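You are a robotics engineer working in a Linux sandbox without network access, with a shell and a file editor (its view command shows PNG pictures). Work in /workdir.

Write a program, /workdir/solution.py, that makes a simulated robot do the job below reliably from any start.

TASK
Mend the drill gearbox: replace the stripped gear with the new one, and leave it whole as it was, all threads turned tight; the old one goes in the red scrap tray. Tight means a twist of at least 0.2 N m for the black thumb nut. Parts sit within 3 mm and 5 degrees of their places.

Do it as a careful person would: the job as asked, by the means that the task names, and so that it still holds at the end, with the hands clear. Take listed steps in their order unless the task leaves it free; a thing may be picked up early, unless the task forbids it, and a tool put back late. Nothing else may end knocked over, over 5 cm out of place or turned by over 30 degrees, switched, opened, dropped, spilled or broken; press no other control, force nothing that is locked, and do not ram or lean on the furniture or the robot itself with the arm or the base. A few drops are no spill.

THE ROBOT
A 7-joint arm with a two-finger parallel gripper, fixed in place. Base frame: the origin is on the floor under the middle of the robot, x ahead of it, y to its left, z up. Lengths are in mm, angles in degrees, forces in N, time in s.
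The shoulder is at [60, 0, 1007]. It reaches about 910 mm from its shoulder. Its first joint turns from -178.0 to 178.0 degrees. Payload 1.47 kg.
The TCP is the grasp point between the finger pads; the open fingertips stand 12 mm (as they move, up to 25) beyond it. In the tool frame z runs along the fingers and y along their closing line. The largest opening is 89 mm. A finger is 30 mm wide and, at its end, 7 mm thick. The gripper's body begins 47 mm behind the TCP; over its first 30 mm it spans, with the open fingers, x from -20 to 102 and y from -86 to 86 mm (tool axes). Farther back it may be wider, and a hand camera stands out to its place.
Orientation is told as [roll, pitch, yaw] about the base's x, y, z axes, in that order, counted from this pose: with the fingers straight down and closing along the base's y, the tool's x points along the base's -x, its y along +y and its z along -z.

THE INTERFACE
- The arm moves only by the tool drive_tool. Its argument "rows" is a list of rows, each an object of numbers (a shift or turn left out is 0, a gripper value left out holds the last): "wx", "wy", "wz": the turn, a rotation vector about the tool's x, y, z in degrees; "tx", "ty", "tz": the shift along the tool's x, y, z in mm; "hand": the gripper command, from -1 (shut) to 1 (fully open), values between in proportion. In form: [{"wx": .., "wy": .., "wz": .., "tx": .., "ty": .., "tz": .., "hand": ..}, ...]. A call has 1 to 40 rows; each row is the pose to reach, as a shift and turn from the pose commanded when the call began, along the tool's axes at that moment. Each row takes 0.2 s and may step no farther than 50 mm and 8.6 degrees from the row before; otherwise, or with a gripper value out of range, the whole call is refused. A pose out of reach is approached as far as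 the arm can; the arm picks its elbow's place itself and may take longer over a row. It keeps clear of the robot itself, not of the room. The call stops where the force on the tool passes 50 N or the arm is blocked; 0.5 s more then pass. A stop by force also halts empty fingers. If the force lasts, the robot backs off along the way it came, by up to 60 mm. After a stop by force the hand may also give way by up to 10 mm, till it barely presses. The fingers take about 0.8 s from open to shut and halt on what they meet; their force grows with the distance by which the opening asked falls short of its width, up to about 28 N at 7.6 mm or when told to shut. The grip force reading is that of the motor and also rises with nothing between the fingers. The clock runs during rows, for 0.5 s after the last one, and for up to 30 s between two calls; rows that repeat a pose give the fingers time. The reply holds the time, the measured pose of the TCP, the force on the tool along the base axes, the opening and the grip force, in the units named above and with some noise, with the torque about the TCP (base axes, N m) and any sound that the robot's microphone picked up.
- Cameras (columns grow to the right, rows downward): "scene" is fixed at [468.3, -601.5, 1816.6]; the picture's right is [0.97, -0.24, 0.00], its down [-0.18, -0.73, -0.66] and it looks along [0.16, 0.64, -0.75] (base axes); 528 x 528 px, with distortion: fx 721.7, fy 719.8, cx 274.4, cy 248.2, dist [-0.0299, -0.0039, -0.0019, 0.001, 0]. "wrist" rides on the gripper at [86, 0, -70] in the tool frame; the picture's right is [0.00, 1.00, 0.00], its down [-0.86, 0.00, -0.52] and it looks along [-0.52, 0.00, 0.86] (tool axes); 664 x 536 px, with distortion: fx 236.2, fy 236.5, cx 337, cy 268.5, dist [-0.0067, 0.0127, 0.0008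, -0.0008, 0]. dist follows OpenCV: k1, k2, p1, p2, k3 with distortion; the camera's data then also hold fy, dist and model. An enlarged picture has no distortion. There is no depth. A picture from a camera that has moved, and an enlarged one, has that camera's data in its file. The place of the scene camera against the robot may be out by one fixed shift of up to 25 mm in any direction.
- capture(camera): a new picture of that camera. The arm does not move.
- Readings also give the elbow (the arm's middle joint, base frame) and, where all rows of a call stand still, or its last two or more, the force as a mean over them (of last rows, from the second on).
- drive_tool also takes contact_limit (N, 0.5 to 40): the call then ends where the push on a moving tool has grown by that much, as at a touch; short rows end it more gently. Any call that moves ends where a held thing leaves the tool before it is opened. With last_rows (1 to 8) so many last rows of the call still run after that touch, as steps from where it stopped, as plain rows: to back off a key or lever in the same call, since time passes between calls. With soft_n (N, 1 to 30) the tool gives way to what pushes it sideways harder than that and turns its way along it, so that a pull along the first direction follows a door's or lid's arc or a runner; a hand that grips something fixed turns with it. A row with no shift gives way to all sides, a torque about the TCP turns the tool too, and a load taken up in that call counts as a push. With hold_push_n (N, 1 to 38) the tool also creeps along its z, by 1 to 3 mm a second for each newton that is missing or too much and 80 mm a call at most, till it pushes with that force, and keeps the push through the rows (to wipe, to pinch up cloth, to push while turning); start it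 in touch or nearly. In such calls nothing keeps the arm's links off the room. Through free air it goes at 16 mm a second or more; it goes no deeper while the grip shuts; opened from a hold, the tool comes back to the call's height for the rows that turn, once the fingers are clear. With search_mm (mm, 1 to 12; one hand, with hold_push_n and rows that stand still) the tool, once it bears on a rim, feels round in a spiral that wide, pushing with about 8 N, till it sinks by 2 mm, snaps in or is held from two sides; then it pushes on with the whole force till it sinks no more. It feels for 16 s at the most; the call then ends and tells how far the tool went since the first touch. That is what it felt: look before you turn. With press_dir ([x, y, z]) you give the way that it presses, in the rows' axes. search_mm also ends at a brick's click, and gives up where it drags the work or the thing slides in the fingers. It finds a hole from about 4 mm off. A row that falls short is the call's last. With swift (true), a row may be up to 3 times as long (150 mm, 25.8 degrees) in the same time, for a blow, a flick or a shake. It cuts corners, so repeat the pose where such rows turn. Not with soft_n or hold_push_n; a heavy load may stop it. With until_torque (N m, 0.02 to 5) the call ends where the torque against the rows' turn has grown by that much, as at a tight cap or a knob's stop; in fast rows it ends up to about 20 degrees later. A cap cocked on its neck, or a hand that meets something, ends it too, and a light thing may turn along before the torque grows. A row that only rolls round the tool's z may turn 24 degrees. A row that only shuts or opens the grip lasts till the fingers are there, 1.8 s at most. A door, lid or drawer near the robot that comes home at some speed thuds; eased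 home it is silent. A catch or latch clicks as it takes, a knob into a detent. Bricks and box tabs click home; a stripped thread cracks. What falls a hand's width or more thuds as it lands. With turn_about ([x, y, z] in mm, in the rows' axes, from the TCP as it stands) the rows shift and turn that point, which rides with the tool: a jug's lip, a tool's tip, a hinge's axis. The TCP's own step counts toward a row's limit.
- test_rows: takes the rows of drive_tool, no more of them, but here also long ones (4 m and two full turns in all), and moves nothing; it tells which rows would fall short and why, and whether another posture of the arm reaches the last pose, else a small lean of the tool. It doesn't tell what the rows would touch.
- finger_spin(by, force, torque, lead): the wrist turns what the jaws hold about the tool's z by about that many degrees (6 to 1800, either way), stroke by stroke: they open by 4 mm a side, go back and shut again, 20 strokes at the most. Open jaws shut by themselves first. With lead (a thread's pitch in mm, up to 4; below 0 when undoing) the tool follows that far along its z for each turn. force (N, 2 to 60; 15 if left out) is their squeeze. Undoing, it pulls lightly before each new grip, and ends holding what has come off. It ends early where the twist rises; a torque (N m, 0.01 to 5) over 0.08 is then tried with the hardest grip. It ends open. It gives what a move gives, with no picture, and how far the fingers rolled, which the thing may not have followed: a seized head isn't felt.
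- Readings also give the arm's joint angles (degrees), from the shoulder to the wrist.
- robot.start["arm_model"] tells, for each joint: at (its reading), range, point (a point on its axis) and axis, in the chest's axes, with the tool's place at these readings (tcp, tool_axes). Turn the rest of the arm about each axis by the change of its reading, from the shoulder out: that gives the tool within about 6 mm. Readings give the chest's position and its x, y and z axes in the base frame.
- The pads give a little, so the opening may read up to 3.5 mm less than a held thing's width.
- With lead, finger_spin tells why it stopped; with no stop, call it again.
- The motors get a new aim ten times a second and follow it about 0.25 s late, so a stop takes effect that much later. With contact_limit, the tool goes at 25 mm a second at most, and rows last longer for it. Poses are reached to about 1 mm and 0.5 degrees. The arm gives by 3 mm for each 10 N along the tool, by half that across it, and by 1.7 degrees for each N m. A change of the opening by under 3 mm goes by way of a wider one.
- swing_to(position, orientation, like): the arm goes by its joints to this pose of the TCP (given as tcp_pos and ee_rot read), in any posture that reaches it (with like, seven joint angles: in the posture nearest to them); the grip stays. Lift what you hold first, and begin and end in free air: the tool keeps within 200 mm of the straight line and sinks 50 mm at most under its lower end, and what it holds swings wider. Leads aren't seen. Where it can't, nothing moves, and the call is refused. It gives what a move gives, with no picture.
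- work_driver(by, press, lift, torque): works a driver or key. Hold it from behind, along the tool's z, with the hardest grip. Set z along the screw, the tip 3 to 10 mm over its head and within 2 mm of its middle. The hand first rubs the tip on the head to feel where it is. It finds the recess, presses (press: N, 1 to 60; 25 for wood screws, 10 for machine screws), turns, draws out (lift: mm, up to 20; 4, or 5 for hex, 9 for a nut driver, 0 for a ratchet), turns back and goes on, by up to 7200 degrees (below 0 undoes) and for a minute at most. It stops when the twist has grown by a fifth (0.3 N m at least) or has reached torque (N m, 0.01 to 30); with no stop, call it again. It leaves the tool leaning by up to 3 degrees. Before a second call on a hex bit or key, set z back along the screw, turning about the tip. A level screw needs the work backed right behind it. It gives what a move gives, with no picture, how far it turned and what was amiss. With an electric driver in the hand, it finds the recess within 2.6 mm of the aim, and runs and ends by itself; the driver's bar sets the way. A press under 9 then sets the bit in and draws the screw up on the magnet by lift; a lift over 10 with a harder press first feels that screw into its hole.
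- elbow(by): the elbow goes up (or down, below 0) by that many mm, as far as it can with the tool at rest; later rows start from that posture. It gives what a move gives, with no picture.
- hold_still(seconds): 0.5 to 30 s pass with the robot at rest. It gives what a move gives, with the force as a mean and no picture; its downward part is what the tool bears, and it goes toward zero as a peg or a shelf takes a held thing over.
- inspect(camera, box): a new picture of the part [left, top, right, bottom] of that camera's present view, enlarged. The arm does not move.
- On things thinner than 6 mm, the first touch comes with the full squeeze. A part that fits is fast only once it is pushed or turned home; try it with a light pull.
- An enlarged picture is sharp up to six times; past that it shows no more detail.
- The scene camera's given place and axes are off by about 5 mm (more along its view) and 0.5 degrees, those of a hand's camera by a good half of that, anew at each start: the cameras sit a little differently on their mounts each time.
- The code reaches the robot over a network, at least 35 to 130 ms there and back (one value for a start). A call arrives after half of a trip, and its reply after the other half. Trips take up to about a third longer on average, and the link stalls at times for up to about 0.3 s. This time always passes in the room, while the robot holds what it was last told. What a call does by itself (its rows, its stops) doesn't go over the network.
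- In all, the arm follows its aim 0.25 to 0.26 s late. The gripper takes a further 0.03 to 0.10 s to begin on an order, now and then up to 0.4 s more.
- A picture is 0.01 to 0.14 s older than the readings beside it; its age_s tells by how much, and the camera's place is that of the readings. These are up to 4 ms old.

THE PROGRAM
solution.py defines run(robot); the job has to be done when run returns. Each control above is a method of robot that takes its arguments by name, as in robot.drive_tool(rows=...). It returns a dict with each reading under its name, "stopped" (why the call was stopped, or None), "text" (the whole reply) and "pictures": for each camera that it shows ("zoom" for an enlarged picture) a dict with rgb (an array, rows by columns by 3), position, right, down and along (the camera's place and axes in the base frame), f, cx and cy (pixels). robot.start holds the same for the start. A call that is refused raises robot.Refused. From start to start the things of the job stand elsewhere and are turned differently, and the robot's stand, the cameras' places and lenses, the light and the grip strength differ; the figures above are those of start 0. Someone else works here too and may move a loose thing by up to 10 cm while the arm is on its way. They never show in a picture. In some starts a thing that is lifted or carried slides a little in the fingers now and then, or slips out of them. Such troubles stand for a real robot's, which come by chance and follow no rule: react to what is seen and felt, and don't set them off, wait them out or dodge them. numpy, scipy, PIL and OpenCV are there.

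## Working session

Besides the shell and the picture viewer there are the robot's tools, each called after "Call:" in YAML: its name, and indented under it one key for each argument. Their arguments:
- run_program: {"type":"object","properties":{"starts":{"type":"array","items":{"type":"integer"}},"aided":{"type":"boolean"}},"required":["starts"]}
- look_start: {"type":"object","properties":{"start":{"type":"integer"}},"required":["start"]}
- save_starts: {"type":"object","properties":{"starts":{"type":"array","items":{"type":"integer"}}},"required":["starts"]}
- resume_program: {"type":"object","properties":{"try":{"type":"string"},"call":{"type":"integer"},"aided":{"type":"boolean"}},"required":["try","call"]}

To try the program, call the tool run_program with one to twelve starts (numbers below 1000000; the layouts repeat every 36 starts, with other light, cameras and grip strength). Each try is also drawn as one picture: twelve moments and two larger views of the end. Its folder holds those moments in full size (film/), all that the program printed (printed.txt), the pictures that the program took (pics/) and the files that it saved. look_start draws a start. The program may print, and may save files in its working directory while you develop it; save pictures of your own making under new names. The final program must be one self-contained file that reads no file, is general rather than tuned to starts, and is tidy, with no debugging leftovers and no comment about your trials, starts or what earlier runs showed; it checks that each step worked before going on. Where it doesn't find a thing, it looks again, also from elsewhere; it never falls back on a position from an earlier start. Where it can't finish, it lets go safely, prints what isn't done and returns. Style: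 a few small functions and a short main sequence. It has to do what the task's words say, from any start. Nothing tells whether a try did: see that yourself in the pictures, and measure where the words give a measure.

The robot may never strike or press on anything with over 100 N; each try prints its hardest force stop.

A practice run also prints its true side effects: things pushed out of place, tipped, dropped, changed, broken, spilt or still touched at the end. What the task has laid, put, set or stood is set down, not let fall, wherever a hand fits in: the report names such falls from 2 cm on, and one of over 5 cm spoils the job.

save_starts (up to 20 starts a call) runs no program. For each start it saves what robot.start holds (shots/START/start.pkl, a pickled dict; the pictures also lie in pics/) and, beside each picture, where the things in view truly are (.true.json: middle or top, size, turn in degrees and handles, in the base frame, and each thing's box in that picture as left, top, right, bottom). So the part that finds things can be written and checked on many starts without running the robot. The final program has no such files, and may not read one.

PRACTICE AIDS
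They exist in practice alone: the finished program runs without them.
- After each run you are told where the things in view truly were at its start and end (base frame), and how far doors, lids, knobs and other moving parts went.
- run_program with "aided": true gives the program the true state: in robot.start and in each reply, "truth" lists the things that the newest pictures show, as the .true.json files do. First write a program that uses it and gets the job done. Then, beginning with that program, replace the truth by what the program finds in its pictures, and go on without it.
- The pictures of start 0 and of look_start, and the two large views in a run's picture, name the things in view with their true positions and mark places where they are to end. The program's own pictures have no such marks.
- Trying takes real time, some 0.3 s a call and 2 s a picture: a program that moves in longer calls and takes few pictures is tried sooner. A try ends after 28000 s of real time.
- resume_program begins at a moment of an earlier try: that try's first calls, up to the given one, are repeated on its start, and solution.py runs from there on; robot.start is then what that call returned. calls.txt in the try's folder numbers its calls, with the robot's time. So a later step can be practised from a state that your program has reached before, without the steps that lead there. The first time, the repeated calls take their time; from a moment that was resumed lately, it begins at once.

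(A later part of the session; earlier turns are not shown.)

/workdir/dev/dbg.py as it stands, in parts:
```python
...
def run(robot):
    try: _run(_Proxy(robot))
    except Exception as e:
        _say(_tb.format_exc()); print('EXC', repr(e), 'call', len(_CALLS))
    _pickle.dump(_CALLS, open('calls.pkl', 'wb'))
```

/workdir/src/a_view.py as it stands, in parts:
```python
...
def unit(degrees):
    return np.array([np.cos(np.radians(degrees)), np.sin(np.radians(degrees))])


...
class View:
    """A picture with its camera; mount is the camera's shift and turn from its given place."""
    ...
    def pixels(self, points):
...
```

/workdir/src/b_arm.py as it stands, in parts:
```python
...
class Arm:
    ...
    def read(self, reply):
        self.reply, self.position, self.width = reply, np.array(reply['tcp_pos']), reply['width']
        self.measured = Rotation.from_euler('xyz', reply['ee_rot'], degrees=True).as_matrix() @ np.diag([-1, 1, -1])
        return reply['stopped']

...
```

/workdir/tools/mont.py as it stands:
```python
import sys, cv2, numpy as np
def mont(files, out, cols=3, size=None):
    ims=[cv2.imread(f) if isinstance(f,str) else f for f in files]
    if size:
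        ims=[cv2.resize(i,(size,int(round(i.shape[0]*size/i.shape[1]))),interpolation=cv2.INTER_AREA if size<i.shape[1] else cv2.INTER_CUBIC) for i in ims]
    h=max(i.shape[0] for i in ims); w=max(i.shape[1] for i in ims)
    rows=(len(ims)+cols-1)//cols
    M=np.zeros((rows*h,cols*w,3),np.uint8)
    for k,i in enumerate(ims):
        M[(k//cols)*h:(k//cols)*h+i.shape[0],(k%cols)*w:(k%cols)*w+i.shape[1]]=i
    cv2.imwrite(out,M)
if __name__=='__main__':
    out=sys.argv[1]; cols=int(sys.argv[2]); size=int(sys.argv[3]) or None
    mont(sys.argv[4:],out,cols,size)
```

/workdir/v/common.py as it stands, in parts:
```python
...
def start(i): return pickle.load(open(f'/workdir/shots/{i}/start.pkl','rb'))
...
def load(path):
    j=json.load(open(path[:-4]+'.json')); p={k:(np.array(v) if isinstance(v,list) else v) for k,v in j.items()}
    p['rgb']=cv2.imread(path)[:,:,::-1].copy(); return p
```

```bash
cd /workdir && cat src/d_job.py dev/dbg.py
```

```text
TURNS = np.arange(-135, 136, 15)
STROKE = 120.0


class Job:
    def __init__(self, robot):
        self.robot, self.arm, self.bench = robot, Arm(robot), None

    # Looking

    def guesses(self):
        """Places where the gearbox may be: from the fixed camera, then from the hand as it sweeps the room."""
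        anywhere = np.array([300.0, 0.0]), 850, 5
        yield spot_gearbox(View(self.robot.start['pictures']['scene']), *anywhere)
        for direction in (0, 35, -35, 70, -70):
            self.arm.face(SHOULDER[:2] + unit(direction))
            yield spot_gearbox(View(self.robot.capture(camera='scene')['pictures']['scene']), *anywhere)
            self.arm.move(self.arm.aim, direction + 60, 15)
            yield spot_gearbox(self.arm.look(), *anywhere)

    def find_gearbox(self):
        arm = self.arm
        arm.fingers(89)
        for score, middle, axis in self.guesses():
            if score < 0.3:
                continue
            arm.face(middle)
            arm.move(np.r_[middle, BENCH + 310])
            score, middle, axis = spot_gearbox(arm.look(), middle, 150, 3)
            if score < 0.3:
                continue
            self.bench, views, close = Bench(middle, axis), [], []
            ring = self.bench.at(0, 0, COVER_TOP)
            for view in self.overviews():
                views.append(view.picture)
                close.append(arm.look(ring, 85).picture)
            for v, turn, lean in (STUD, 90, 0), (STUD, 45, 20), (-STUD, -45, 20), (-STUD, -90, 0):
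                back = np.r_[-unit(azimuth(middle)), 0] * lean
                arm.move(self.bench.at(0, v, TRAVEL - 8) + back, self.side_heading(turn), lean)
                close.append(arm.look(self.bench.at(0, v / 3, COVER_TOP), 70).picture)
            fitted = calibrate(close, self.bench)
            if fitted:
                arm.mount, self.bench = fitted
                self.bench.chart([View(picture, arm.mount) for picture in views])
                return
            arm.move(np.r_[middle, BENCH + 310])
        raise Stuck('the gearbox was not found')

    def side_heading(self, turn):
        facing = azimuth(self.bench.middle)
        return np.clip(self.bench.out + turn, facing - 135, facing + 135)

    def overviews(self):
        for side in (-1, 0, 1):
            self.arm.move(self.bench.at(0, 30 * side, 285), self.side_heading(90 * side))
            yield self.arm.look()

    def survey(self):
        """Map the bench afresh."""
        self.rise()
        self.bench.chart(list(self.overviews()))

    def see(self, part, guess, reach, least=0.5):
        """The part's place near the guess, from an enlarged picture, or None."""
        place, score = find_rings(self.arm.look(guess, part.rings[1] + reach + 5), guess, part.rings, reach)
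        return place if score > least else None

    def seated(self, part):
        """Whether a look from above shows the part on its seat."""
        self.rise()
        place = self.see(part, part.seat, 4, 0.36)
        return place is not None and np.linalg.norm(place - part.seat) < 2

    # Moving

    def rise(self):
        arm = self.arm
        if arm.aim[2] < self.bench.z + TRAVEL - 1:
            arm.move(np.r_[arm.aim[:2], self.bench.z + TRAVEL], lean=arm.lean, step=25)

    def travel(self, position, heading, lean=0):
        """Go to travelling height over the position."""
        self.rise()
        self.arm.move(np.r_[position[:2], self.bench.z + TRAVEL], heading, lean)

    def check_grip(self, part):
        if abs(self.arm.width - part.width) > 4:
            part.place = None
            raise Dropped

    def grip(self, part, position, heading, lean=0):
        """Come down on the part from just above and shut the fingers on it."""
        arm = self.arm
        arm.move(position + UP * max(18, 15 - part.grip), heading, lean, step=25)
        if arm.move(position, lean=lean, step=5, contact_limit=6):
            return False
        arm.fingers(0)
        part.held = arm.measured.T @ (part.place - arm.position) * [1, 0, 1]
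        if abs(arm.width - part.width) < 3:
            part.place = None
            return True
        arm.fingers(part.opening)
        return False

    def lower(self, part, place, heading, lean=0):
        """Carry the part to the place, set it down by touch and let go. False if something is in the way."""
        arm = self.arm
        position = place - tool_axes(place, heading, lean) @ part.held
        self.travel(position, heading, lean)
        self.check_grip(part)
        arm.move(position + UP * 60, lean=lean)
        arm.move(position - UP * 12, lean=lean, step=5, contact_limit=4)
        self.check_grip(part)
        if arm.position[2] > position[2] + 12:
            return False
        arm.fingers(part.opening)
        part.place, part.heading, part.held = place, heading, None
        return True

    def park(self, part, turn=None, lean=0):
        """Set the held part down on a free piece of the mat."""
        bench = self.bench
        foot, half_width = part.held[2] + part.height, min(part.radius, 35)
        outline = np.vstack([hand_outline(part.opening), slab(-part.radius, part.radius, -half_width, half_width, foot)])
        for _ in range(3):
            spots = bench.cells[::3, ::3][bench.mat[::3, ::3]]
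            spots = spots[np.abs(np.linalg.norm(spots - SHOULDER[:2], axis=1) - 520) < 170]
            positions = np.column_stack([spots, np.full(len(spots), bench.z + foot)])
            costs = 0.04 * np.linalg.norm(spots - self.arm.aim[:2], axis=1)
            _, position, heading = bench.best_pose(positions, outline, TURNS if turn is None else np.array([turn]),
                                                   lean, bench.heights(), costs)
            if self.lower(part, np.r_[position[:2], bench.z + part.height], heading, lean):
                return
            self.survey()
        raise Stuck(f'there is no room for the {part.name}')

    def approach(self, part, place):
        """The position, heading and lean in which the hand best takes the part at that place."""
        position = place + UP * part.grip
        lean = least_lean(position)
        c, s = unit(lean)
        position = position + np.r_[-12 * s * unit(azimuth(place)), 24 * (c - 1) + 15 * s]
        turns = TURNS[np.abs(TURNS) <= (15 if lean else 180)]
        if part.rings == COVER_RINGS:
            turns = np.array([wrap(part.heading - azimuth(place))])
        heights = self.bench.heights(place, part.radius + 5)
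        return *self.bench.best_pose(position[None], hand_outline(part.opening), turns, lean, heights), lean

    def pick(self, part, guess):
        """Take the part from the mat, if it lies near the guess."""
        arm = self.arm
        self.travel(*self.approach(part, guess)[1:])
        arm.fingers(part.opening)
        place = self.see(part, guess, 12)
        if place is None:
            return False
        room, position, heading, lean = self.approach(part, place)
        if room == 0:
            return False
        self.travel(position, heading, lean)
        arm.move(position + UP * 50, lean=lean)
        part.place = self.see(part, place, 4)
        if part.place is None or not self.grip(part, position + part.place - place, heading, lean):
            return False
        if lean:
            self.park(part, heading - azimuth(position), lean)
            return self.pick(part, part.place)
        return True

    def fetch(self, part):
        if part.place is not None and self.pick(part, part.place):
            return
        for _ in range(3):
            part.place = None
            self.survey()
            if any(self.pick(part, guess) for guess in self.bench.blobs(part)):
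                return
        raise Stuck(f'the {part.name} was not found')

    # The steps of the job

    def take_out(self, part):
        arm = self.arm
        self.travel(part.seat, self.along())
        arm.fingers(part.opening)
        part.place = part.seat
        if not self.grip(part, part.seat + UP * part.grip, self.along()):
            raise Stuck(f'the {part.name} could not be gripped')
        arm.move(arm.aim + UP * (part.entry + 3), step=8)
        self.check_grip(part)

    def along(self):
        return self.bench.out + (90 if self.bench.out < azimuth(self.bench.middle) else -90)

    def unscrew(self, nut):
        arm, facing = self.arm, azimuth(nut.seat)
        self.travel(nut.seat, facing - STROKE)
        arm.fingers(nut.opening)
        nut.place = nut.seat
        if not self.grip(nut, nut.seat + UP * nut.grip, facing - STROKE):
            raise Stuck('a thumb nut could not be gripped')
        for stroke in range(18):
            arm.roll(facing + STROKE, 2 * STROKE / 360 * (stroke < 9), opening=0)
            if stroke >= 8:
                position = arm.aim
                if not arm.move(position + UP * 12, step=3, contact_limit=5):
                    return self.check_grip(nut)
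                arm.move(position)
            arm.roll(facing - STROKE, opening=nut.opening)
        raise Stuck('a thumb nut does not come off')

    def scrap(self, part):
        """Lay the held part in the tray, once a look from above has shown that the tray is still there."""
        bench = self.bench
        for _ in range(4):
            if bench.tray is not None:
                top = bench.z + 4 + part.height
                position = np.r_[bench.tray, top + part.grip]
                lean, heights = least_lean(position), bench.heights(position, 60)
                heading = bench.best_pose(position[None], hand_outline(part.opening), TURNS, lean, heights)[2]
                self.travel(position, heading, lean)
                tray = bench.find_tray([self.arm.look()])
                if tray is not None and np.linalg.norm(tray - bench.tray) < 15:
                    if self.lower(part, np.r_[tray, top], heading, lean):
                        return
            self.survey()
        raise Stuck('the scrap tray was not found')

    def remove(self, part, loosen, put):
        """Take the part off the gearbox and put it away, going after it if it slips from the fingers."""
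        take = loosen
        for _ in range(4):
            try:
                take(part)
                return put(part)
            except Dropped:
                self.travel(part.seat, self.along())
                self.arm.fingers(part.opening)
                take = loosen if self.seated(part) else self.fetch
        raise Stuck(f'the {part.name} keeps slipping')

    def insert(self, part, heading, rest=0.0):
        """Bring the held part down its shaft or studs. False if it doesn't get to within rest of its seat."""
        arm, axes = self.arm, tool_axes(part.seat, heading)
        self.travel(part.seat, heading)
        arm.move(part.seat - axes @ part.held + UP * (part.entry + 6), step=15)
        self.check_grip(part)
        view = arm.look(arm.position + arm.measured @ part.held, part.rings[1] + 9)
        place, score = find_rings(view, arm.position + arm.measured @ part.held, part.rings, 4)
        if score < 0.5:
            return False
        part.held = arm.measured.T @ (place - arm.position)
        wanted = position = part.seat - axes @ part.held
        for wiggle in (0, 0, 0, 6, -6, 12, -12):
            arm.move(np.r_[position[:2], arm.aim[2]], heading + wiggle * (part.rings != COVER_RINGS))
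            arm.move(position + UP * (rest - 2), step=4, contact_limit=8)
            if arm.position[2] > position[2] + rest + 1.5:
                arm.feel()
                position = np.r_[arm.position[:2], position[2]]
            self.check_grip(part)
            if np.linalg.norm(position - wanted) > 3.5:
                break
            if arm.position[2] < position[2] + rest + 1.5:
                return True
        arm.move(np.r_[arm.aim[:2], wanted[2] + part.entry + 3], step=8)
        return False

    def fit(self, part, heading, rest=0.0):
        """Fetch the part and bring it to its seat; if it jams or slips, take it afresh."""
        for _ in range(5):
            try:
                self.fetch(part)
                if self.insert(part, heading, rest):
                    return
                self.park(part)
            except Dropped:
                pass
        raise Stuck(f'the {part.name} does not go in')

    def release(self, part):
        self.arm.fingers(part.opening)
        part.place, part.held = part.seat, None
        if not self.seated(part):
            raise Stuck(f'the {part.name} is not on its seat')

    def tighten(self, nut):
        arm, facing = self.arm, azimuth(nut.seat)
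        lowest = nut.seat[2] + nut.grip
        arm.fingers(nut.opening)
        arm.move(np.r_[nut.seat[:2], arm.position[2]])
        for _ in range(14):
            if arm.roll(facing - STROKE, -min(2 * STROKE / 360, arm.aim[2] - lowest), opening=0, until_torque=0.22):
                break
            arm.roll(facing + STROKE, opening=nut.opening)
        arm.roll(facing, opening=nut.opening)
        for torque in (0.3, 0.25, 0.22):
            stopped = arm.read(self.robot.finger_spin(by=90, torque=torque, force=28, lead=1))
            arm.accept()
            if stopped and 'torque' in stopped:
                return self.release(nut)
        raise Stuck('a thumb nut does not get tight')


def run(robot):
    job = Job(robot)
    job.find_gearbox()
    bench, arm = job.bench, job.arm
    nuts, old, new = [thumb_nut(), thumb_nut()], gear('stripped gear'), gear('new gear')
    cover = Part('cover', 'plain', COVER_RINGS, 72, 56, 70, 89, -20, 36, bench.at(0, 0, COVER_TOP))
    bush = Part('bush', 'plain', (4.3, 9.6), 9.6, 13, 18.9, 30, 13.5, 17)
    double = Part('double gear', 'plain', (3.25, 8), 19.5, 38, 14.8, 28, 9.5, 46)
    bench.parts = [*nuts, cover, bush, double, old, new]
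    new.place = next(bench.blobs(new), None)
    for nut, side in zip(nuts, (-STUD, STUD)):
        nut.seat = bench.at(0, side, NUT_TOP)
        job.remove(nut, job.unscrew, job.park)
    job.remove(cover, job.take_out, job.park)
    bench.closed = False
    job.travel(cover.seat, job.along())
    bush.seat = job.see(bush, bench.at(0, 16.5, 119), 4)
    double.seat = job.see(double, bench.at(0, -18, 116), 4)
    old.seat = new.seat = bush.seat - UP * bush.height
    for part in (bush, double):
        job.remove(part, job.take_out, job.park)
    job.remove(old, job.take_out, job.scrap)
    for part in (new, double, bush, cover):
        job.fit(part, job.along())
        job.release(part)
    bench.closed = True
    for nut in nuts:
        job.fit(nut, azimuth(nut.seat) + STROKE, 6)
        job.tighten(nut)
    job.rise()
    arm.move(bench.at(-120, 0, 300))


# ---- practice only ----
import pickle as _pickle, functools as _ft, traceback as _tb
np.set_printoptions(precision=2, suppress=True, linewidth=250)
_LOG = open('log.txt', 'w'); _CALLS = []; _depth = [0]; _last = {}
def _say(*a): print('  ' * _depth[0] + ' '.join(str(x) for x in a), file=_LOG, flush=True)
def _fmt(x):
    if isinstance(x, Part): return x.name
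    if isinstance(x, (float, np.floating)): return f'{x:.2f}'
    if isinstance(x, np.ndarray): return str(x) if x.size < 9 else f'<{x.shape}>'
    if isinstance(x, (tuple, list)): return '(' + ', '.join(_fmt(y) for y in x[:6]) + ')'
    if isinstance(x, (View, Job, Arm, Bench, dict)): return '.'
    return getattr(x, "__name__", str(x)[:60])
def _trace(f, name):
    @_ft.wraps(f)
    def g(*a, **k):
        _say('>', name, _fmt(a), k or ''); _depth[0] += 1
        try:
            r = f(*a, **k)
        except Exception as e:
            _depth[0] -= 1; _say('!', name, repr(e)); raise
        _depth[0] -= 1
        if r is not None: _say('<', name, _fmt(r))
        return r
    return g
def _brief(f, name):
    @_ft.wraps(f)
    def g(*a, **k):
        r = f(*a, **k); _say('=', name, _fmt(a), '->', _fmt(r)); return r
    return g
for _n, _f in list(vars(Job).items()):
    if callable(_f) and _n not in ('__init__', 'along', 'side_heading', 'rise', 'check_grip', 'guesses', 'overviews', 'blobs', 'travel'): setattr(Job, _n, _trace(_f, _n))
_fr = find_rings; _frb = _brief(find_rings, 'rings'); _cal = calibrate
def calibrate(*a):
    global find_rings
    find_rings = _fr; r = _cal(*a); find_rings = _frb
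    _say('= calibrate', r and (r[0], r[1].middle, r[1].out, r[1].z)); return r
find_rings = _frb; spot_gearbox = _brief(spot_gearbox, 'spot'); Bench.best_pose = _brief(Bench.best_pose, 'best_pose')
class _Proxy:
    def __init__(s, robot): s._r = robot; s.start = robot.start; s.Refused = robot.Refused
    def __getattr__(s, name):
        def call(**k):
            r = getattr(s._r, name)(**k); n = len(_CALLS) + 1
            _CALLS.append((name, k, {a: ({c: {x: y for x, y in p.items() if x != 'rgb'} for c, p in b.items()} if a == 'pictures' else b) for a, b in r.items()}))
            if name == 'hold_still': pass
            elif 'tcp_pos' in r:
                _last.update(r); rows = k.get('rows', [])
                _say(f'#{n} {name[:5]}', len(rows), {a: b for a, b in k.items() if a not in ('rows', 'like')} or '', 't', r['clock'], 'p', r['tcp_pos'], 'r', r['ee_rot'], 'F', r['ft_force'], 'Tz', r['wrist_torque'][2], 'w', r['width'], 'q', [round(q) for q in r['joint angles'][2::4]],
                     (r['stopped'] or '')[:75], *[l[:140] for l in r['text'].split('\n') if l.startswith(('out of', 'sound', 'heard', 'strokes', 'fingers rolled')) or 'thud' in l or 'click' in l or 'crack' in l])
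            else:
                _say(f'#{n} {name}', [(t['name'][:12], t.get('centre'), t['yaw'], t.get('tilt')) for t in r.get('truth', []) if not t['name'].startswith(('dry', 'lamp', 'scrap', 'refl', 'gearbox leaf', 'blue', 'red'))])
            return r
        return call
_run = run
def run(robot):
    try: _run(_Proxy(robot))
    except Exception as e:
        _say(_tb.format_exc()); print('EXC', repr(e), 'call', len(_CALLS))
    _pickle.dump(_CALLS, open('calls.pkl', 'wb'))
```

```bash
cd /workdir && cat tools/lg.sh tools/ev.sh; ls runs | tail -30 | tr '\n' ' '; for t in 025_start12 025_start13 026_start14 026_start38; do echo == $t; grep -n -B2 -A1 'left the tool' runs/$t/log.txt | cut -c1-230; done
```

```text
#!/bin/bash
# tools/lg.sh try from to [name] : compact log, truth only for the named thing
python3 - "$@" <<'PY'
import sys,re
t,a,b=sys.argv[1:4]; name=sys.argv[4] if len(sys.argv)>4 else 'zzz'
for l in open(f'/workdir/runs/{t}/log.txt').read().split('\n')[int(a)-1:int(b)]:
    if re.search(r'#\d+ (inspect|capture)',l): l=l.split('[')[0]+' '.join(x for x in re.findall(r"\('[^)]*\)",l) if name in x)
    if re.search(r'best_pose|> approach|< see|> see',l): continue
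    l=re.sub(r'; the commanded.*|stopped in row|: the force on the tool.*| Tz \S+','',l); l=re.sub(r'(?<=\S)  +',' ',l)
    print(l[:190])
PY
#!/bin/bash
# events in a run: tools/ev.sh 026
for d in /workdir/runs/$1_start*; do echo "== $(basename $d): $(cat $d/printed.txt | head -3 | tr '\n' ' ' | cut -c1-150)"; grep -n -E "^ *! |left the tool|thud|> survey|blocked|passed its|False|hold_push|out of reach" $d/log.txt | sed -e 's/; the commanded.*//' -e 's/ r \[.*\] F/ F/' -e 's/  */ /g' | cut -c1-${2:-170} | head -${3:-14}; done
022_start8 023_start0 023_start1 023_start2 023_start6 024_start0 025_start10 025_start11 025_start12 025_start13 025_start15 025_start2 025_start3 025_start4 025_start5 025_start7 025_start8 025_start9 026_start14 026_start16 026_start17 026_start18 026_start19 026_start36 026_start37 026_start38 026_start39 026_start40 026_start41 026_start42 == 025_start12
157-      #126 drive 1  t 245.4 p [615.2, 111.5, 865.6] r [0.1, 0.0, -90.1] F [0.7, 0.6, -0.1] Tz 0.01 w 16.3 q [19, -72] 
158-    < grip True
159:    #127 drive 7  t 247.4 p [615.5, 112.4, 905.4] r [0.1, 0.0, -90.1] F [0.0, 0.0, 0.2] Tz 0.01 w 0.1 q [20, -73] stopped in row 7: the held thing left the tool; the commanded pose is now t
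160-  ! take_out Dropped()
--
274-    < pick True
275-  > insert (., double gear, 89.95, 0.00) 
276:    #191 drive 7  t 340.5 p [716.5, 64.0, 936.6] r [-0.1, 0.1, -174.1] F [-0.6, 0.4, 0.1] Tz 0.01 w 0.5 q [11, 3] stopped in row 7: the held thing left the tool; the commanded pose is now t
277-    #192 drive 12  t 343.5 p [614.3, 109.9, 945.8] r [0.1, 0.1, -90.2] F [-1.1, -0.2, -0.4] Tz -0.01 w 0.5 q [27, -72] 
== 025_start13
178-      #139 drive 1  t 255.1 p [366.8, 503.6, 856.1] r [0.1, 0.0, -44.8] F [-0.2, 0.3, 0.6] Tz 0.02 w 18.4 q [33, -64] 
179-    < grip True
180:    #140 drive 7  t 257.2 p [365.1, 502.7, 901.9] r [0.0, 0.0, -44.8] F [0.0, -0.8, 0.8] Tz 0.0 w 0.0 q [34, -65] stopped in row 7: the held thing left the tool; the commanded pose is now t
181-  ! take_out Dropped()
--
201-    = best_pose (., [[433.82 287.96 781.96]], <(457, 3)>, <(19,)>, 0, <(301, 301)>) -> (32.37, [433.82 287.96 781.96], 37.61)
202-    #152 drive 2  t 269.3 p [368.4, 503.5, 945.4] r [0.0, 0.0, -44.8] F [-0.4, -0.2, -0.1] Tz 0.02 w 8.0 q [35, -66] 
203:    #153 drive 13  t 270.3 p [375.7, 487.9, 946.1] r [0.2, -0.1, -52.4] F [0.9, 0.1, 0.8] Tz 0.01 w 0.0 q [34, -61] stopped in row 3: the held thing left the tool; the commanded pose is now t
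204-    #155 capture [('new gear', [319.0, 637.0, 754.0], 146.0, 0), ('double gear', [321.0, 371.0, 759.0], -50.0, 0), ('nylon bush', [284.0, 409.0, 746.0], -59.0, 0), ('gearbox cove', [213.0, 491.0, 768.0], -32.0, 0), ('black thu
== 026_start14
118-    > lower (., cover, [547.25 265.09 796.87], 88.55, 0) 
119-      #104 drive 2  t 216.4 p [663.6, 131.8, 945.3] r [0.1, -0.1, -89.6] F [0.1, -0.3, -0.1] Tz 0.0 w 60.6 q [39, -65] 
120:      #105 drive 5  t 217.4 p [647.7, 149.7, 944.3] r [0.0, 0.1, -90.0] F [0.2, 2.3, 0.7] Tz 0.05 w 0.2 q [40, -63] stopped in row 3: the held thing left the tool; the commanded pose is now t
121-    ! lower Dropped()
== 026_start38
219-    < pick True
220-  > insert (., new gear, 90.05, 0.00) 
221:    #161 drive 7  t 295.6 p [670.8, 58.1, 945.1] r [0.2, 0.1, -144.5] F [0.6, -0.4, 0.4] Tz -0.01 w 0.0 q [12, -26] stopped in row 7: the held thing left the tool; the commanded pose is now t
222-  ! insert Dropped()
```

```bash
cd /workdir && cat v/common.py; cat v/t20.py | head -30; python3 - <<'E'
import json,glob
d=json.load(open(sorted(glob.glob('shots/0/pics/*wrist*.true.json'))[0]))
for t in (d if isinstance(d,list) else d.get('things',d)): print(t)
E
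nproc; free -g | head -2
```

```text
import pickle, json, numpy as np, cv2, sys
sys.path.insert(0,'/workdir/tools'); from mont import mont
np.set_printoptions(precision=2, suppress=True, linewidth=200)
def start(i): return pickle.load(open(f'/workdir/shots/{i}/start.pkl','rb'))
def things(i):
    t=json.load(open(f'/workdir/shots/{i}/pics/000_scene.true.json'))['things']+json.load(open(f'/workdir/shots/{i}/pics/000_wrist.true.json'))['things']
    return t
def thing(i,n):
    for t in things(i):
        if t['name']==n: return t
def pixels(pic,P):
    d=np.asarray(P,float)-pic['position']
    z=np.maximum(d@pic['along'],1.0); x=d@pic['right']/z; y=d@pic['down']/z
    k1,k2,p1,p2,k3=pic.get('dist',np.zeros(5))
    r2=np.minimum(x*x+y*y,4.0); g=1+r2*(k1+r2*(k2+r2*k3))
    x,y=x*g+2*p1*x*y+p2*(r2+2*x*x), y*g+p1*(r2+2*y*y)+2*p2*x*y
    return np.stack([pic['cx']+pic['f']*x,pic['cy']+pic.get('fy',pic['f'])*y],-1)
def ortho(pic,c,z,half,step,yaw=0,img=None):
    a=np.arange(-half,half+step/2,step); U,V=np.meshgrid(-a,-a,indexing='ij')
    cs,sn=np.cos(np.radians(yaw)),np.sin(np.radians(yaw))
    P=np.stack([c[0]+cs*U-sn*V,c[1]+sn*U+cs*V,np.full_like(U,z)],-1)
    uv=pixels(pic,P).astype(np.float32)
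    return cv2.remap(pic['rgb'] if img is None else img,uv[...,0],uv[...,1],cv2.INTER_LINEAR)
def load(path):
    j=json.load(open(path[:-4]+'.json')); p={k:(np.array(v) if isinstance(v,list) else v) for k,v in j.items()}
    p['rgb']=cv2.imread(path)[:,:,::-1].copy(); return p
exec(open('/workdir/v/common.py').read())
for f in ('a_view','b_arm','c_bench'): exec(open(f'/workdir/src/{f}.py').read())
import pickle
ims=[]
for s,calls in ((0,(8,11,14)),(1,None),(2,None),(6,None)):
    import glob
    fs=sorted(glob.glob(f'/workdir/runs/023_start{s}/pics/*_wrist.png'))[2:5]
    l=[x for x in open(f'/workdir/runs/023_start{s}/log.txt') if '= calibrate' in x][0]
    import re
    n=[float(x) for x in re.findall(r'-?\d+\.?\d*(?:e-?\d+)?',l.replace('float64',''))]
    b=Bench(np.array(n[6:8]),n[8]+90,n[9])
    b.chart([View(load(f),np.array(n[:6])) for f in fs])
    h=b.heights()
    im=cv2.applyColorMap(np.uint8(np.clip(h*2,0,255))[::-1,::-1],cv2.COLORMAP_JET)
    cv2.imwrite(f'/workdir/view/h{s}.png',im); ims.append(f'/workdir/view/h{s}.png')
    cv2.imwrite(f'/workdir/view/o{s}.png',np.uint8(b.views[1].flat(b.views[1].rgb,b.cells,b.z))[::-1,::-1,::-1]); ims.append(f'/workdir/view/o{s}.png')
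import subprocess; subprocess.run(['python3','/workdir/tools/mont.py','/workdir/view/m.png','4','400']+ims)
{'name': 'new gear', 'centre': [606.0, 314.0, 754.0], 'size': [51.0, 51.0, 28.0], 'yaw': -102.0, 'tilt': 0, 'foot_top_z': [740.0, 768.0], 'box': [381, 256, 407, 280]}
{'name': 'gearbox cover', 'centre': [715.0, 180.0, 858.0], 'size': [144.0, 70.0, 56.0], 'yaw': -90.0, 'tilt': 0, 'foot_top_z': [830.0, 886.0], 'box': [292, 323, 369, 363]}
{'name': 'black thumb nut', 'centre': [715.0, 241.0, 875.0], 'size': [26.0, 26.0, 15.0], 'yaw': -90.0, 'tilt': 0, 'foot_top_z': [868.0, 883.0], 'box': [356, 348, 370, 361]}
{'name': 'black thumb nut', 'centre': [715.0, 119.0, 875.0], 'size': [26.0, 26.0, 15.0], 'yaw': -90.0, 'tilt': 0, 'foot_top_z': [868.0, 883.0], 'box': [290, 349, 305, 362]}
{'name': 'scrap', 'top': [615.0, 0.0, 744.0], 'size': [109.0, 94.0], 'yaw': -87.0}
{'name': 'red scrap tray', 'centre': [615.0, 0.0, 752.0], 'size': [115.0, 100.0, 25.0], 'yaw': -87.0, 'tilt': 0, 'foot_top_z': [740.0, 765.0], 'box': [209, 249, 277, 297]}
2
               total        used        free      shared  buff/cache   available
Mem:               3           0           3           0           0           3
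```

```bash
cd /workdir && cat > v/tries.py <<'E'
exec(open('/workdir/v/common.py').read())
import glob,re,os
for f in sorted(glob.glob('/workdir/src/[a-c]*.py')): exec(open(f).read())
def shots(t):
    """call number -> (View, truth) for the wrist pictures of a try"""
    calls=pickle.load(open(f'/workdir/runs/{t}/calls.pkl','rb'))
    fs=sorted(glob.glob(f'/workdir/runs/{t}/pics/*.png'))
    l=[x for x in open(f'/workdir/runs/{t}/log.txt') if '= calibrate' in x]
    n=[float(x) for x in re.findall(r'-?\d+\.?\d*(?:e-?\d+)?',l[-1].replace('float64',''))] if l else [0]*10
    mount=np.array(n[:6]); out={}; k=len(fs)-sum(1 for c in calls if c[0] in('capture','inspect')); last=None
    for i,(name,kw,r) in enumerate(calls,1):
        if 'tcp_pos' in r: last=r
        if name in('capture','inspect'):
            p=dict(list(r['pictures'].values())[0]); p['rgb']=cv2.imread(fs[k])[:,:,::-1].copy(); k+=1
            if kw['camera']!='wrist': continue
            R=Rotation.from_euler('xyz',last['ee_rot'],degrees=True).as_matrix()@np.diag([-1,1,-1])
            p['position']=np.array(last['tcp_pos'])+R@[86,0,-70]
            out[i]=(View(p,mount),r.get('truth',[]))
    return out,n
E
grep -n -A3 '> see' runs/026_start16/log.txt | grep -E 'inspect|< see|> see' | cut -c1-100 | paste - - - | awk '{$1=$1};1' | cut -c1-260 | sed -e "s/\[('.*//" | head -40; grep -E '< see' runs/026_start16/log.txt | head -30 | tr -s ' \n' ' '
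```

```text
127:> see (., bush, [665.04 196.88 859.7 ], 4) 128- #112 inspect 
131:> see (., double gear, [664.96 162.38 856.7 ], 4) 132- #114 inspect 
205: > see (., new gear, [718.66 33.26 768.7 ], 12) 206- #157 inspect 
214: > see (., new gear, [718.52 33.22 768.7 ], 4) 215- #161 inspect 
237: > see (., new gear, [665.07 196.72 846.7 ], 4, 0.36) 238- #175 inspect 
250: > see (., double gear, [664.52 -26.62 778.7 ], 12) 251- #179 inspect 
259: > see (., double gear, [665.83 -26.3 778.7 ], 4) 260- #183 inspect 
282: > see (., double gear, [664.89 162.55 856.7 ], 4, 0.36) 283- #197 inspect 
295: > see (., bush, [539.02 189.68 753.7 ], 12) 296- #201 inspect 
304: > see (., bush, [538.67 189.43 753.7 ], 4) 305- #205 inspect 
327: > see (., bush, [665.07 196.72 859.7 ], 4, 0.36) 328- #219 inspect 
340: > see (., cover, [548.3 306.65 796.7 ], 12) 341- #223 inspect 
349: > see (., cover, [549.36 306.5 796.7 ], 4) 350- #227 inspect 
372: > see (., cover, [665. 180.38 886.5 ], 4, 0.36) 373- #241 inspect 
385: > see (., thumb nut, [547.86 117.66 755.7 ], 12) 386- #245 inspect 
394: > see (., thumb nut, [547.83 117.91 755.7 ], 4) 395- #249 inspect 
441: > see (., thumb nut, [664.86 119.38 883.2 ], 4, 0.36) 442- #286 inspect 
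454: > see (., thumb nut, [656.36 333.4 755.7 ], 12) 455- #290 inspect 
463: > see (., thumb nut, [656.75 334.14 755.7 ], 4) 464- #294 inspect 
510: > see (., thumb nut, [665.14 241.38 883.2 ], 4, 0.36) 511- #331 inspect 
< see [665.07 196.72 859.7 ] < see [664.89 162.55 856.7 ] < see [718.52 33.22 768.7 ] < see [718.37 33.26 768.7 ] < see [665.36 196.05 846.7 ] < see [665.83 -26.3 778.7 ] < see [666.06 -26.56 778.7 ] < see [664.89 162.33 856.7 ] < see [538.67 189.43 753.7 ] < see [539.01 190.36 753.7 ] < see [664.93 196.51 859.7 ] < see [549.36 306.5 796.7 ] < see [549.16 306.99 796.7 ] < see [665.54 179.54 886.5 ] < see [547.83 117.91 755.7 ] < see [547.6 118.1 755.7] < see [665.17 119.12 883.2 ] < see [656.75 334.14 755.7 ] < see [656.51 334.55 755.7 ] < see [665.19 241.13 883.2 ] 
```

```bash
cd /workdir && cat > v/t30.py <<'E'
exec(open('/workdir/v/tries.py').read())
S,n=shots('026_start16')
cases=[(161,[718.37,33.26,768.7],[(9,0,16),(25.5,16,28)]),(183,[666.06,-26.56,778.7],[(8,0,16),(19.5,16,24),(10.5,24,38)]),(205,[539.01,190.36,753.7],[(9.5,0,13)]),(249,[547.6,118.1,755.7],[(13,0,15)])]
fs=[]
for c,p,stack in cases:
    v=S[c][0]; im=np.uint8(255*(v.rgb/255)**0.7)[:,:,::-1].copy()
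    for r,a,b in stack:
        for d in (a,b):
            pts=np.array(p)+np.c_[r*unit(np.arange(0,360,10)).T,np.full(36,-d)]
            for q in v.pixels(pts): cv2.circle(im,(int(q[0]),int(q[1])),2,(0,0,255),-1)
    fs.append(f'/workdir/view/s{c}.png'); cv2.imwrite(fs[-1],im)
import subprocess; subprocess.run(['python3','/workdir/tools/mont.py','/workdir/view/m.png','2','560']+fs)
E
python3 v/t30.py
```

```text
(no output)
```

View /workdir/view/m.png

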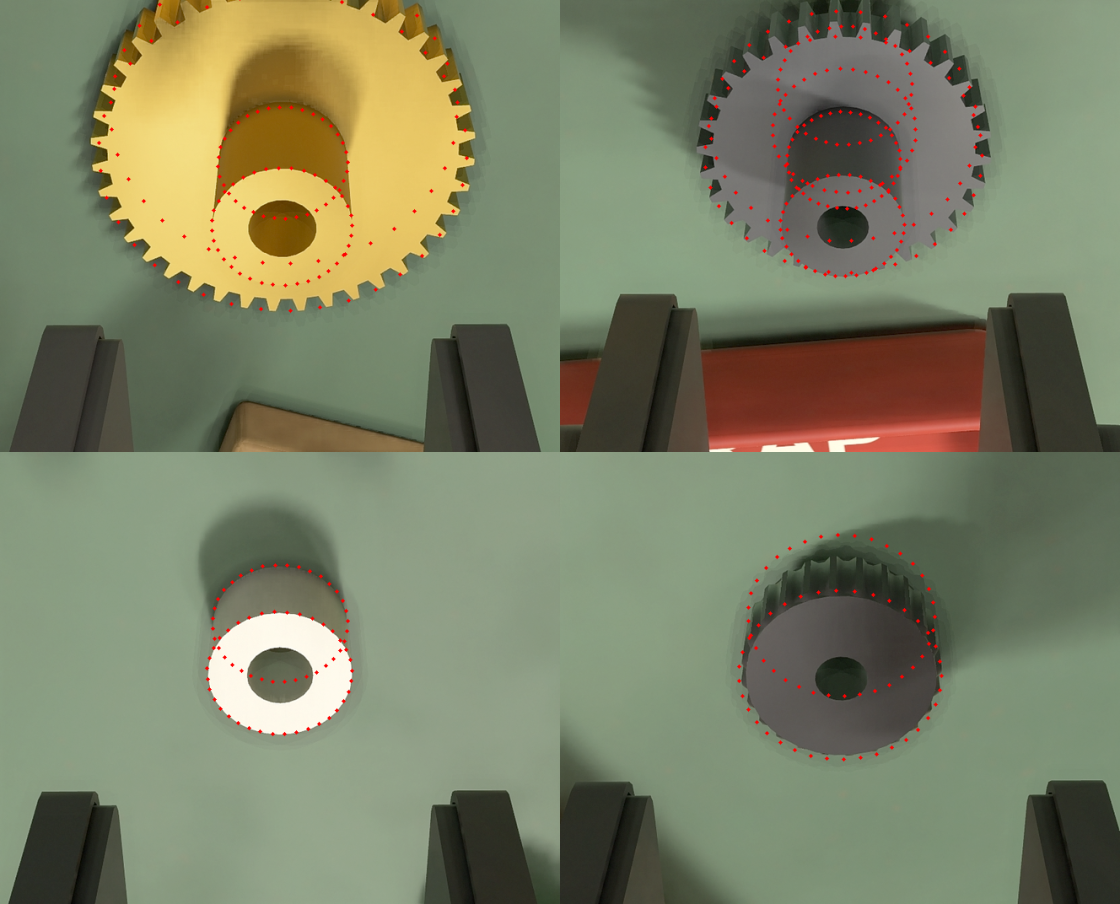

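```bash
cd /workdir && cat > v/t31.py <<'E'
exec(open('/workdir/v/tries.py').read())
fs=[]
def crop(v,p,half,name):
    q=v.pixels(np.array(p,float)); d=(np.array(p)-v.position)@v.axes[:,2]; h=half*v.picture['f']/d
    M=np.array([[h/200,0,q[0]-h],[0,h/200,q[1]-h]])
    im=cv2.warpAffine(np.uint8(255*(v.rgb/255)**0.8)[:,:,::-1].copy(),M,(400,400),flags=cv2.WARP_INVERSE_MAP|cv2.INTER_CUBIC)
    fs.append(f'/workdir/view/{name}.png'); cv2.imwrite(fs[-1],im)
for t,a,b in (('025_start13',155,163),('026_start14',106,116)):
    S,n=shots(t); ks=[k for k in S if a<=k<=b][:3]; print(t,ks,n[6:])
    for k in ks: crop(S[k][0],[n[6],n[7],n[9]+80],110,f'{t}_{k}')
S,n=shots('026_start16'); ks=[k for k in S if k<32]; print(ks)
for k in (ks[2],ks[4],ks[6]): crop(S[k][0],[n[6],n[7],n[9]+110],100,f'c{k}')
import subprocess; subprocess.run(['python3','/workdir/tools/mont.py','/workdir/view/m.png','3','400']+fs)
E
python3 v/t31.py; python3 - <<'E'
import pickle
s=pickle.load(open('/workdir/shots/0/start.pkl','rb'))
for j in s['arm_model']['joints']: print(j)
E
```

```text
025_start13 [155, 160] [378.51, 491.56, 45.04327150913673, 740.4603123707245]
026_start14 [110, 114] [664.91, 130.66, 0.278552800054614, 740.8686218559479]
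[6, 9, 11, 14, 16, 19, 21, 24, 27, 30]Traceback (most recent call last):
  File "<stdin>", line 3, in <module>
KeyError: 'joints'
```

View /workdir/view/m.png

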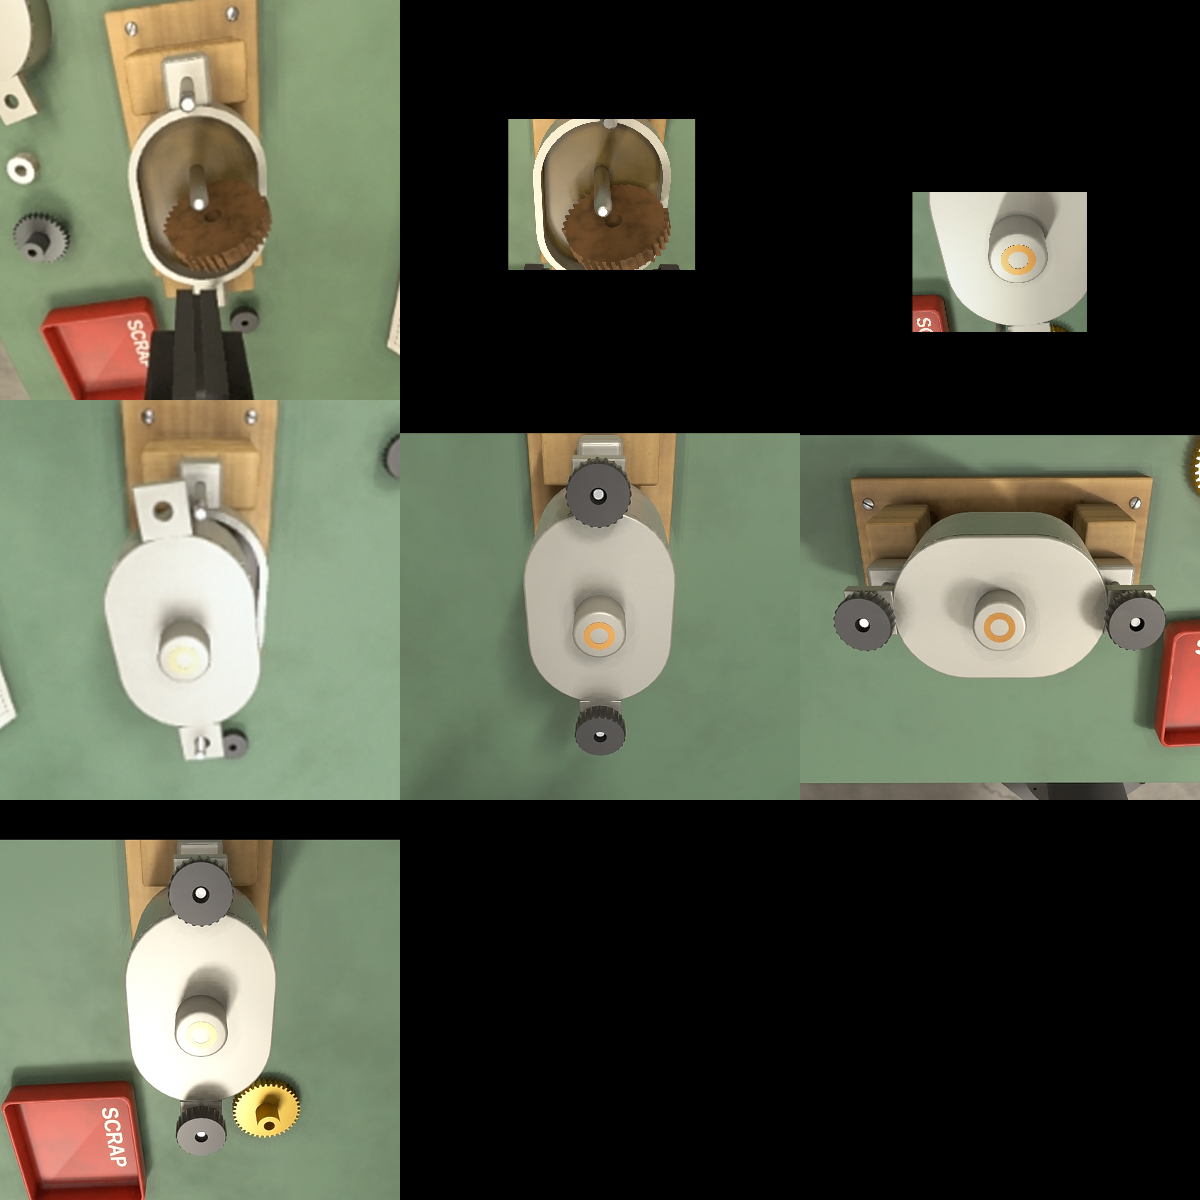

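```bash
cd /workdir && cp -r src src_v2 && python3 - <<'E'
import pickle
s=pickle.load(open('/workdir/shots/0/start.pkl','rb'))
m=s['arm_model']; print(type(m), list(m)[:10] if isinstance(m,dict) else len(m))
print(str(m)[:900])
E
grep -rh -A3 "test_rows" dev/*.py | head -12; ls runs/*/printed.txt | xargs grep -l -i "fall short\|would" | head
```

```text
<class 'dict'> ['at', 'range', 'point', 'axis', 'slides', 'tcp', 'tool_axes']
{'at': [70.5, -13.78, -37.32, 105.38, -8.35, 85.66, -145.41], 'range': [[-175.0, 175.0], [-116.0, 118.0], [-175.0, 175.0], [-3.0, 181.0], [-175.0, 175.0], [-95.0, 178.0], [-175.0, 175.0]], 'point': [[60.0, 0.0, 0.0], [60.0, 0.0, 0.0], [36.7, -65.8, 284.6], [80.2, -38.2, 294.5], [372.4, 149.9, 345.3], [372.4, 149.9, 345.3], [435.1, 193.1, 248.4]], 'axis': [[0.0, 0.0, 1.0], [-0.9427, 0.3338, 0.0], [-0.0795, -0.2245, 0.9712], [-0.5532, 0.8205, 0.1444], [0.8207, 0.5665, -0.075], [-0.5681, 0.823, -0.0004], [0.0008, 0.0001, -1.0]], 'slides': [False, False, False, False, False, False, False], 'tcp': [435.2, 193.1, 98.6], 'tool_axes': [[-1.0, -0.0004, -0.0008], [-0.0004, 1.0, 0.0001], [0.0008, 0.0001, -1.0]]}
```

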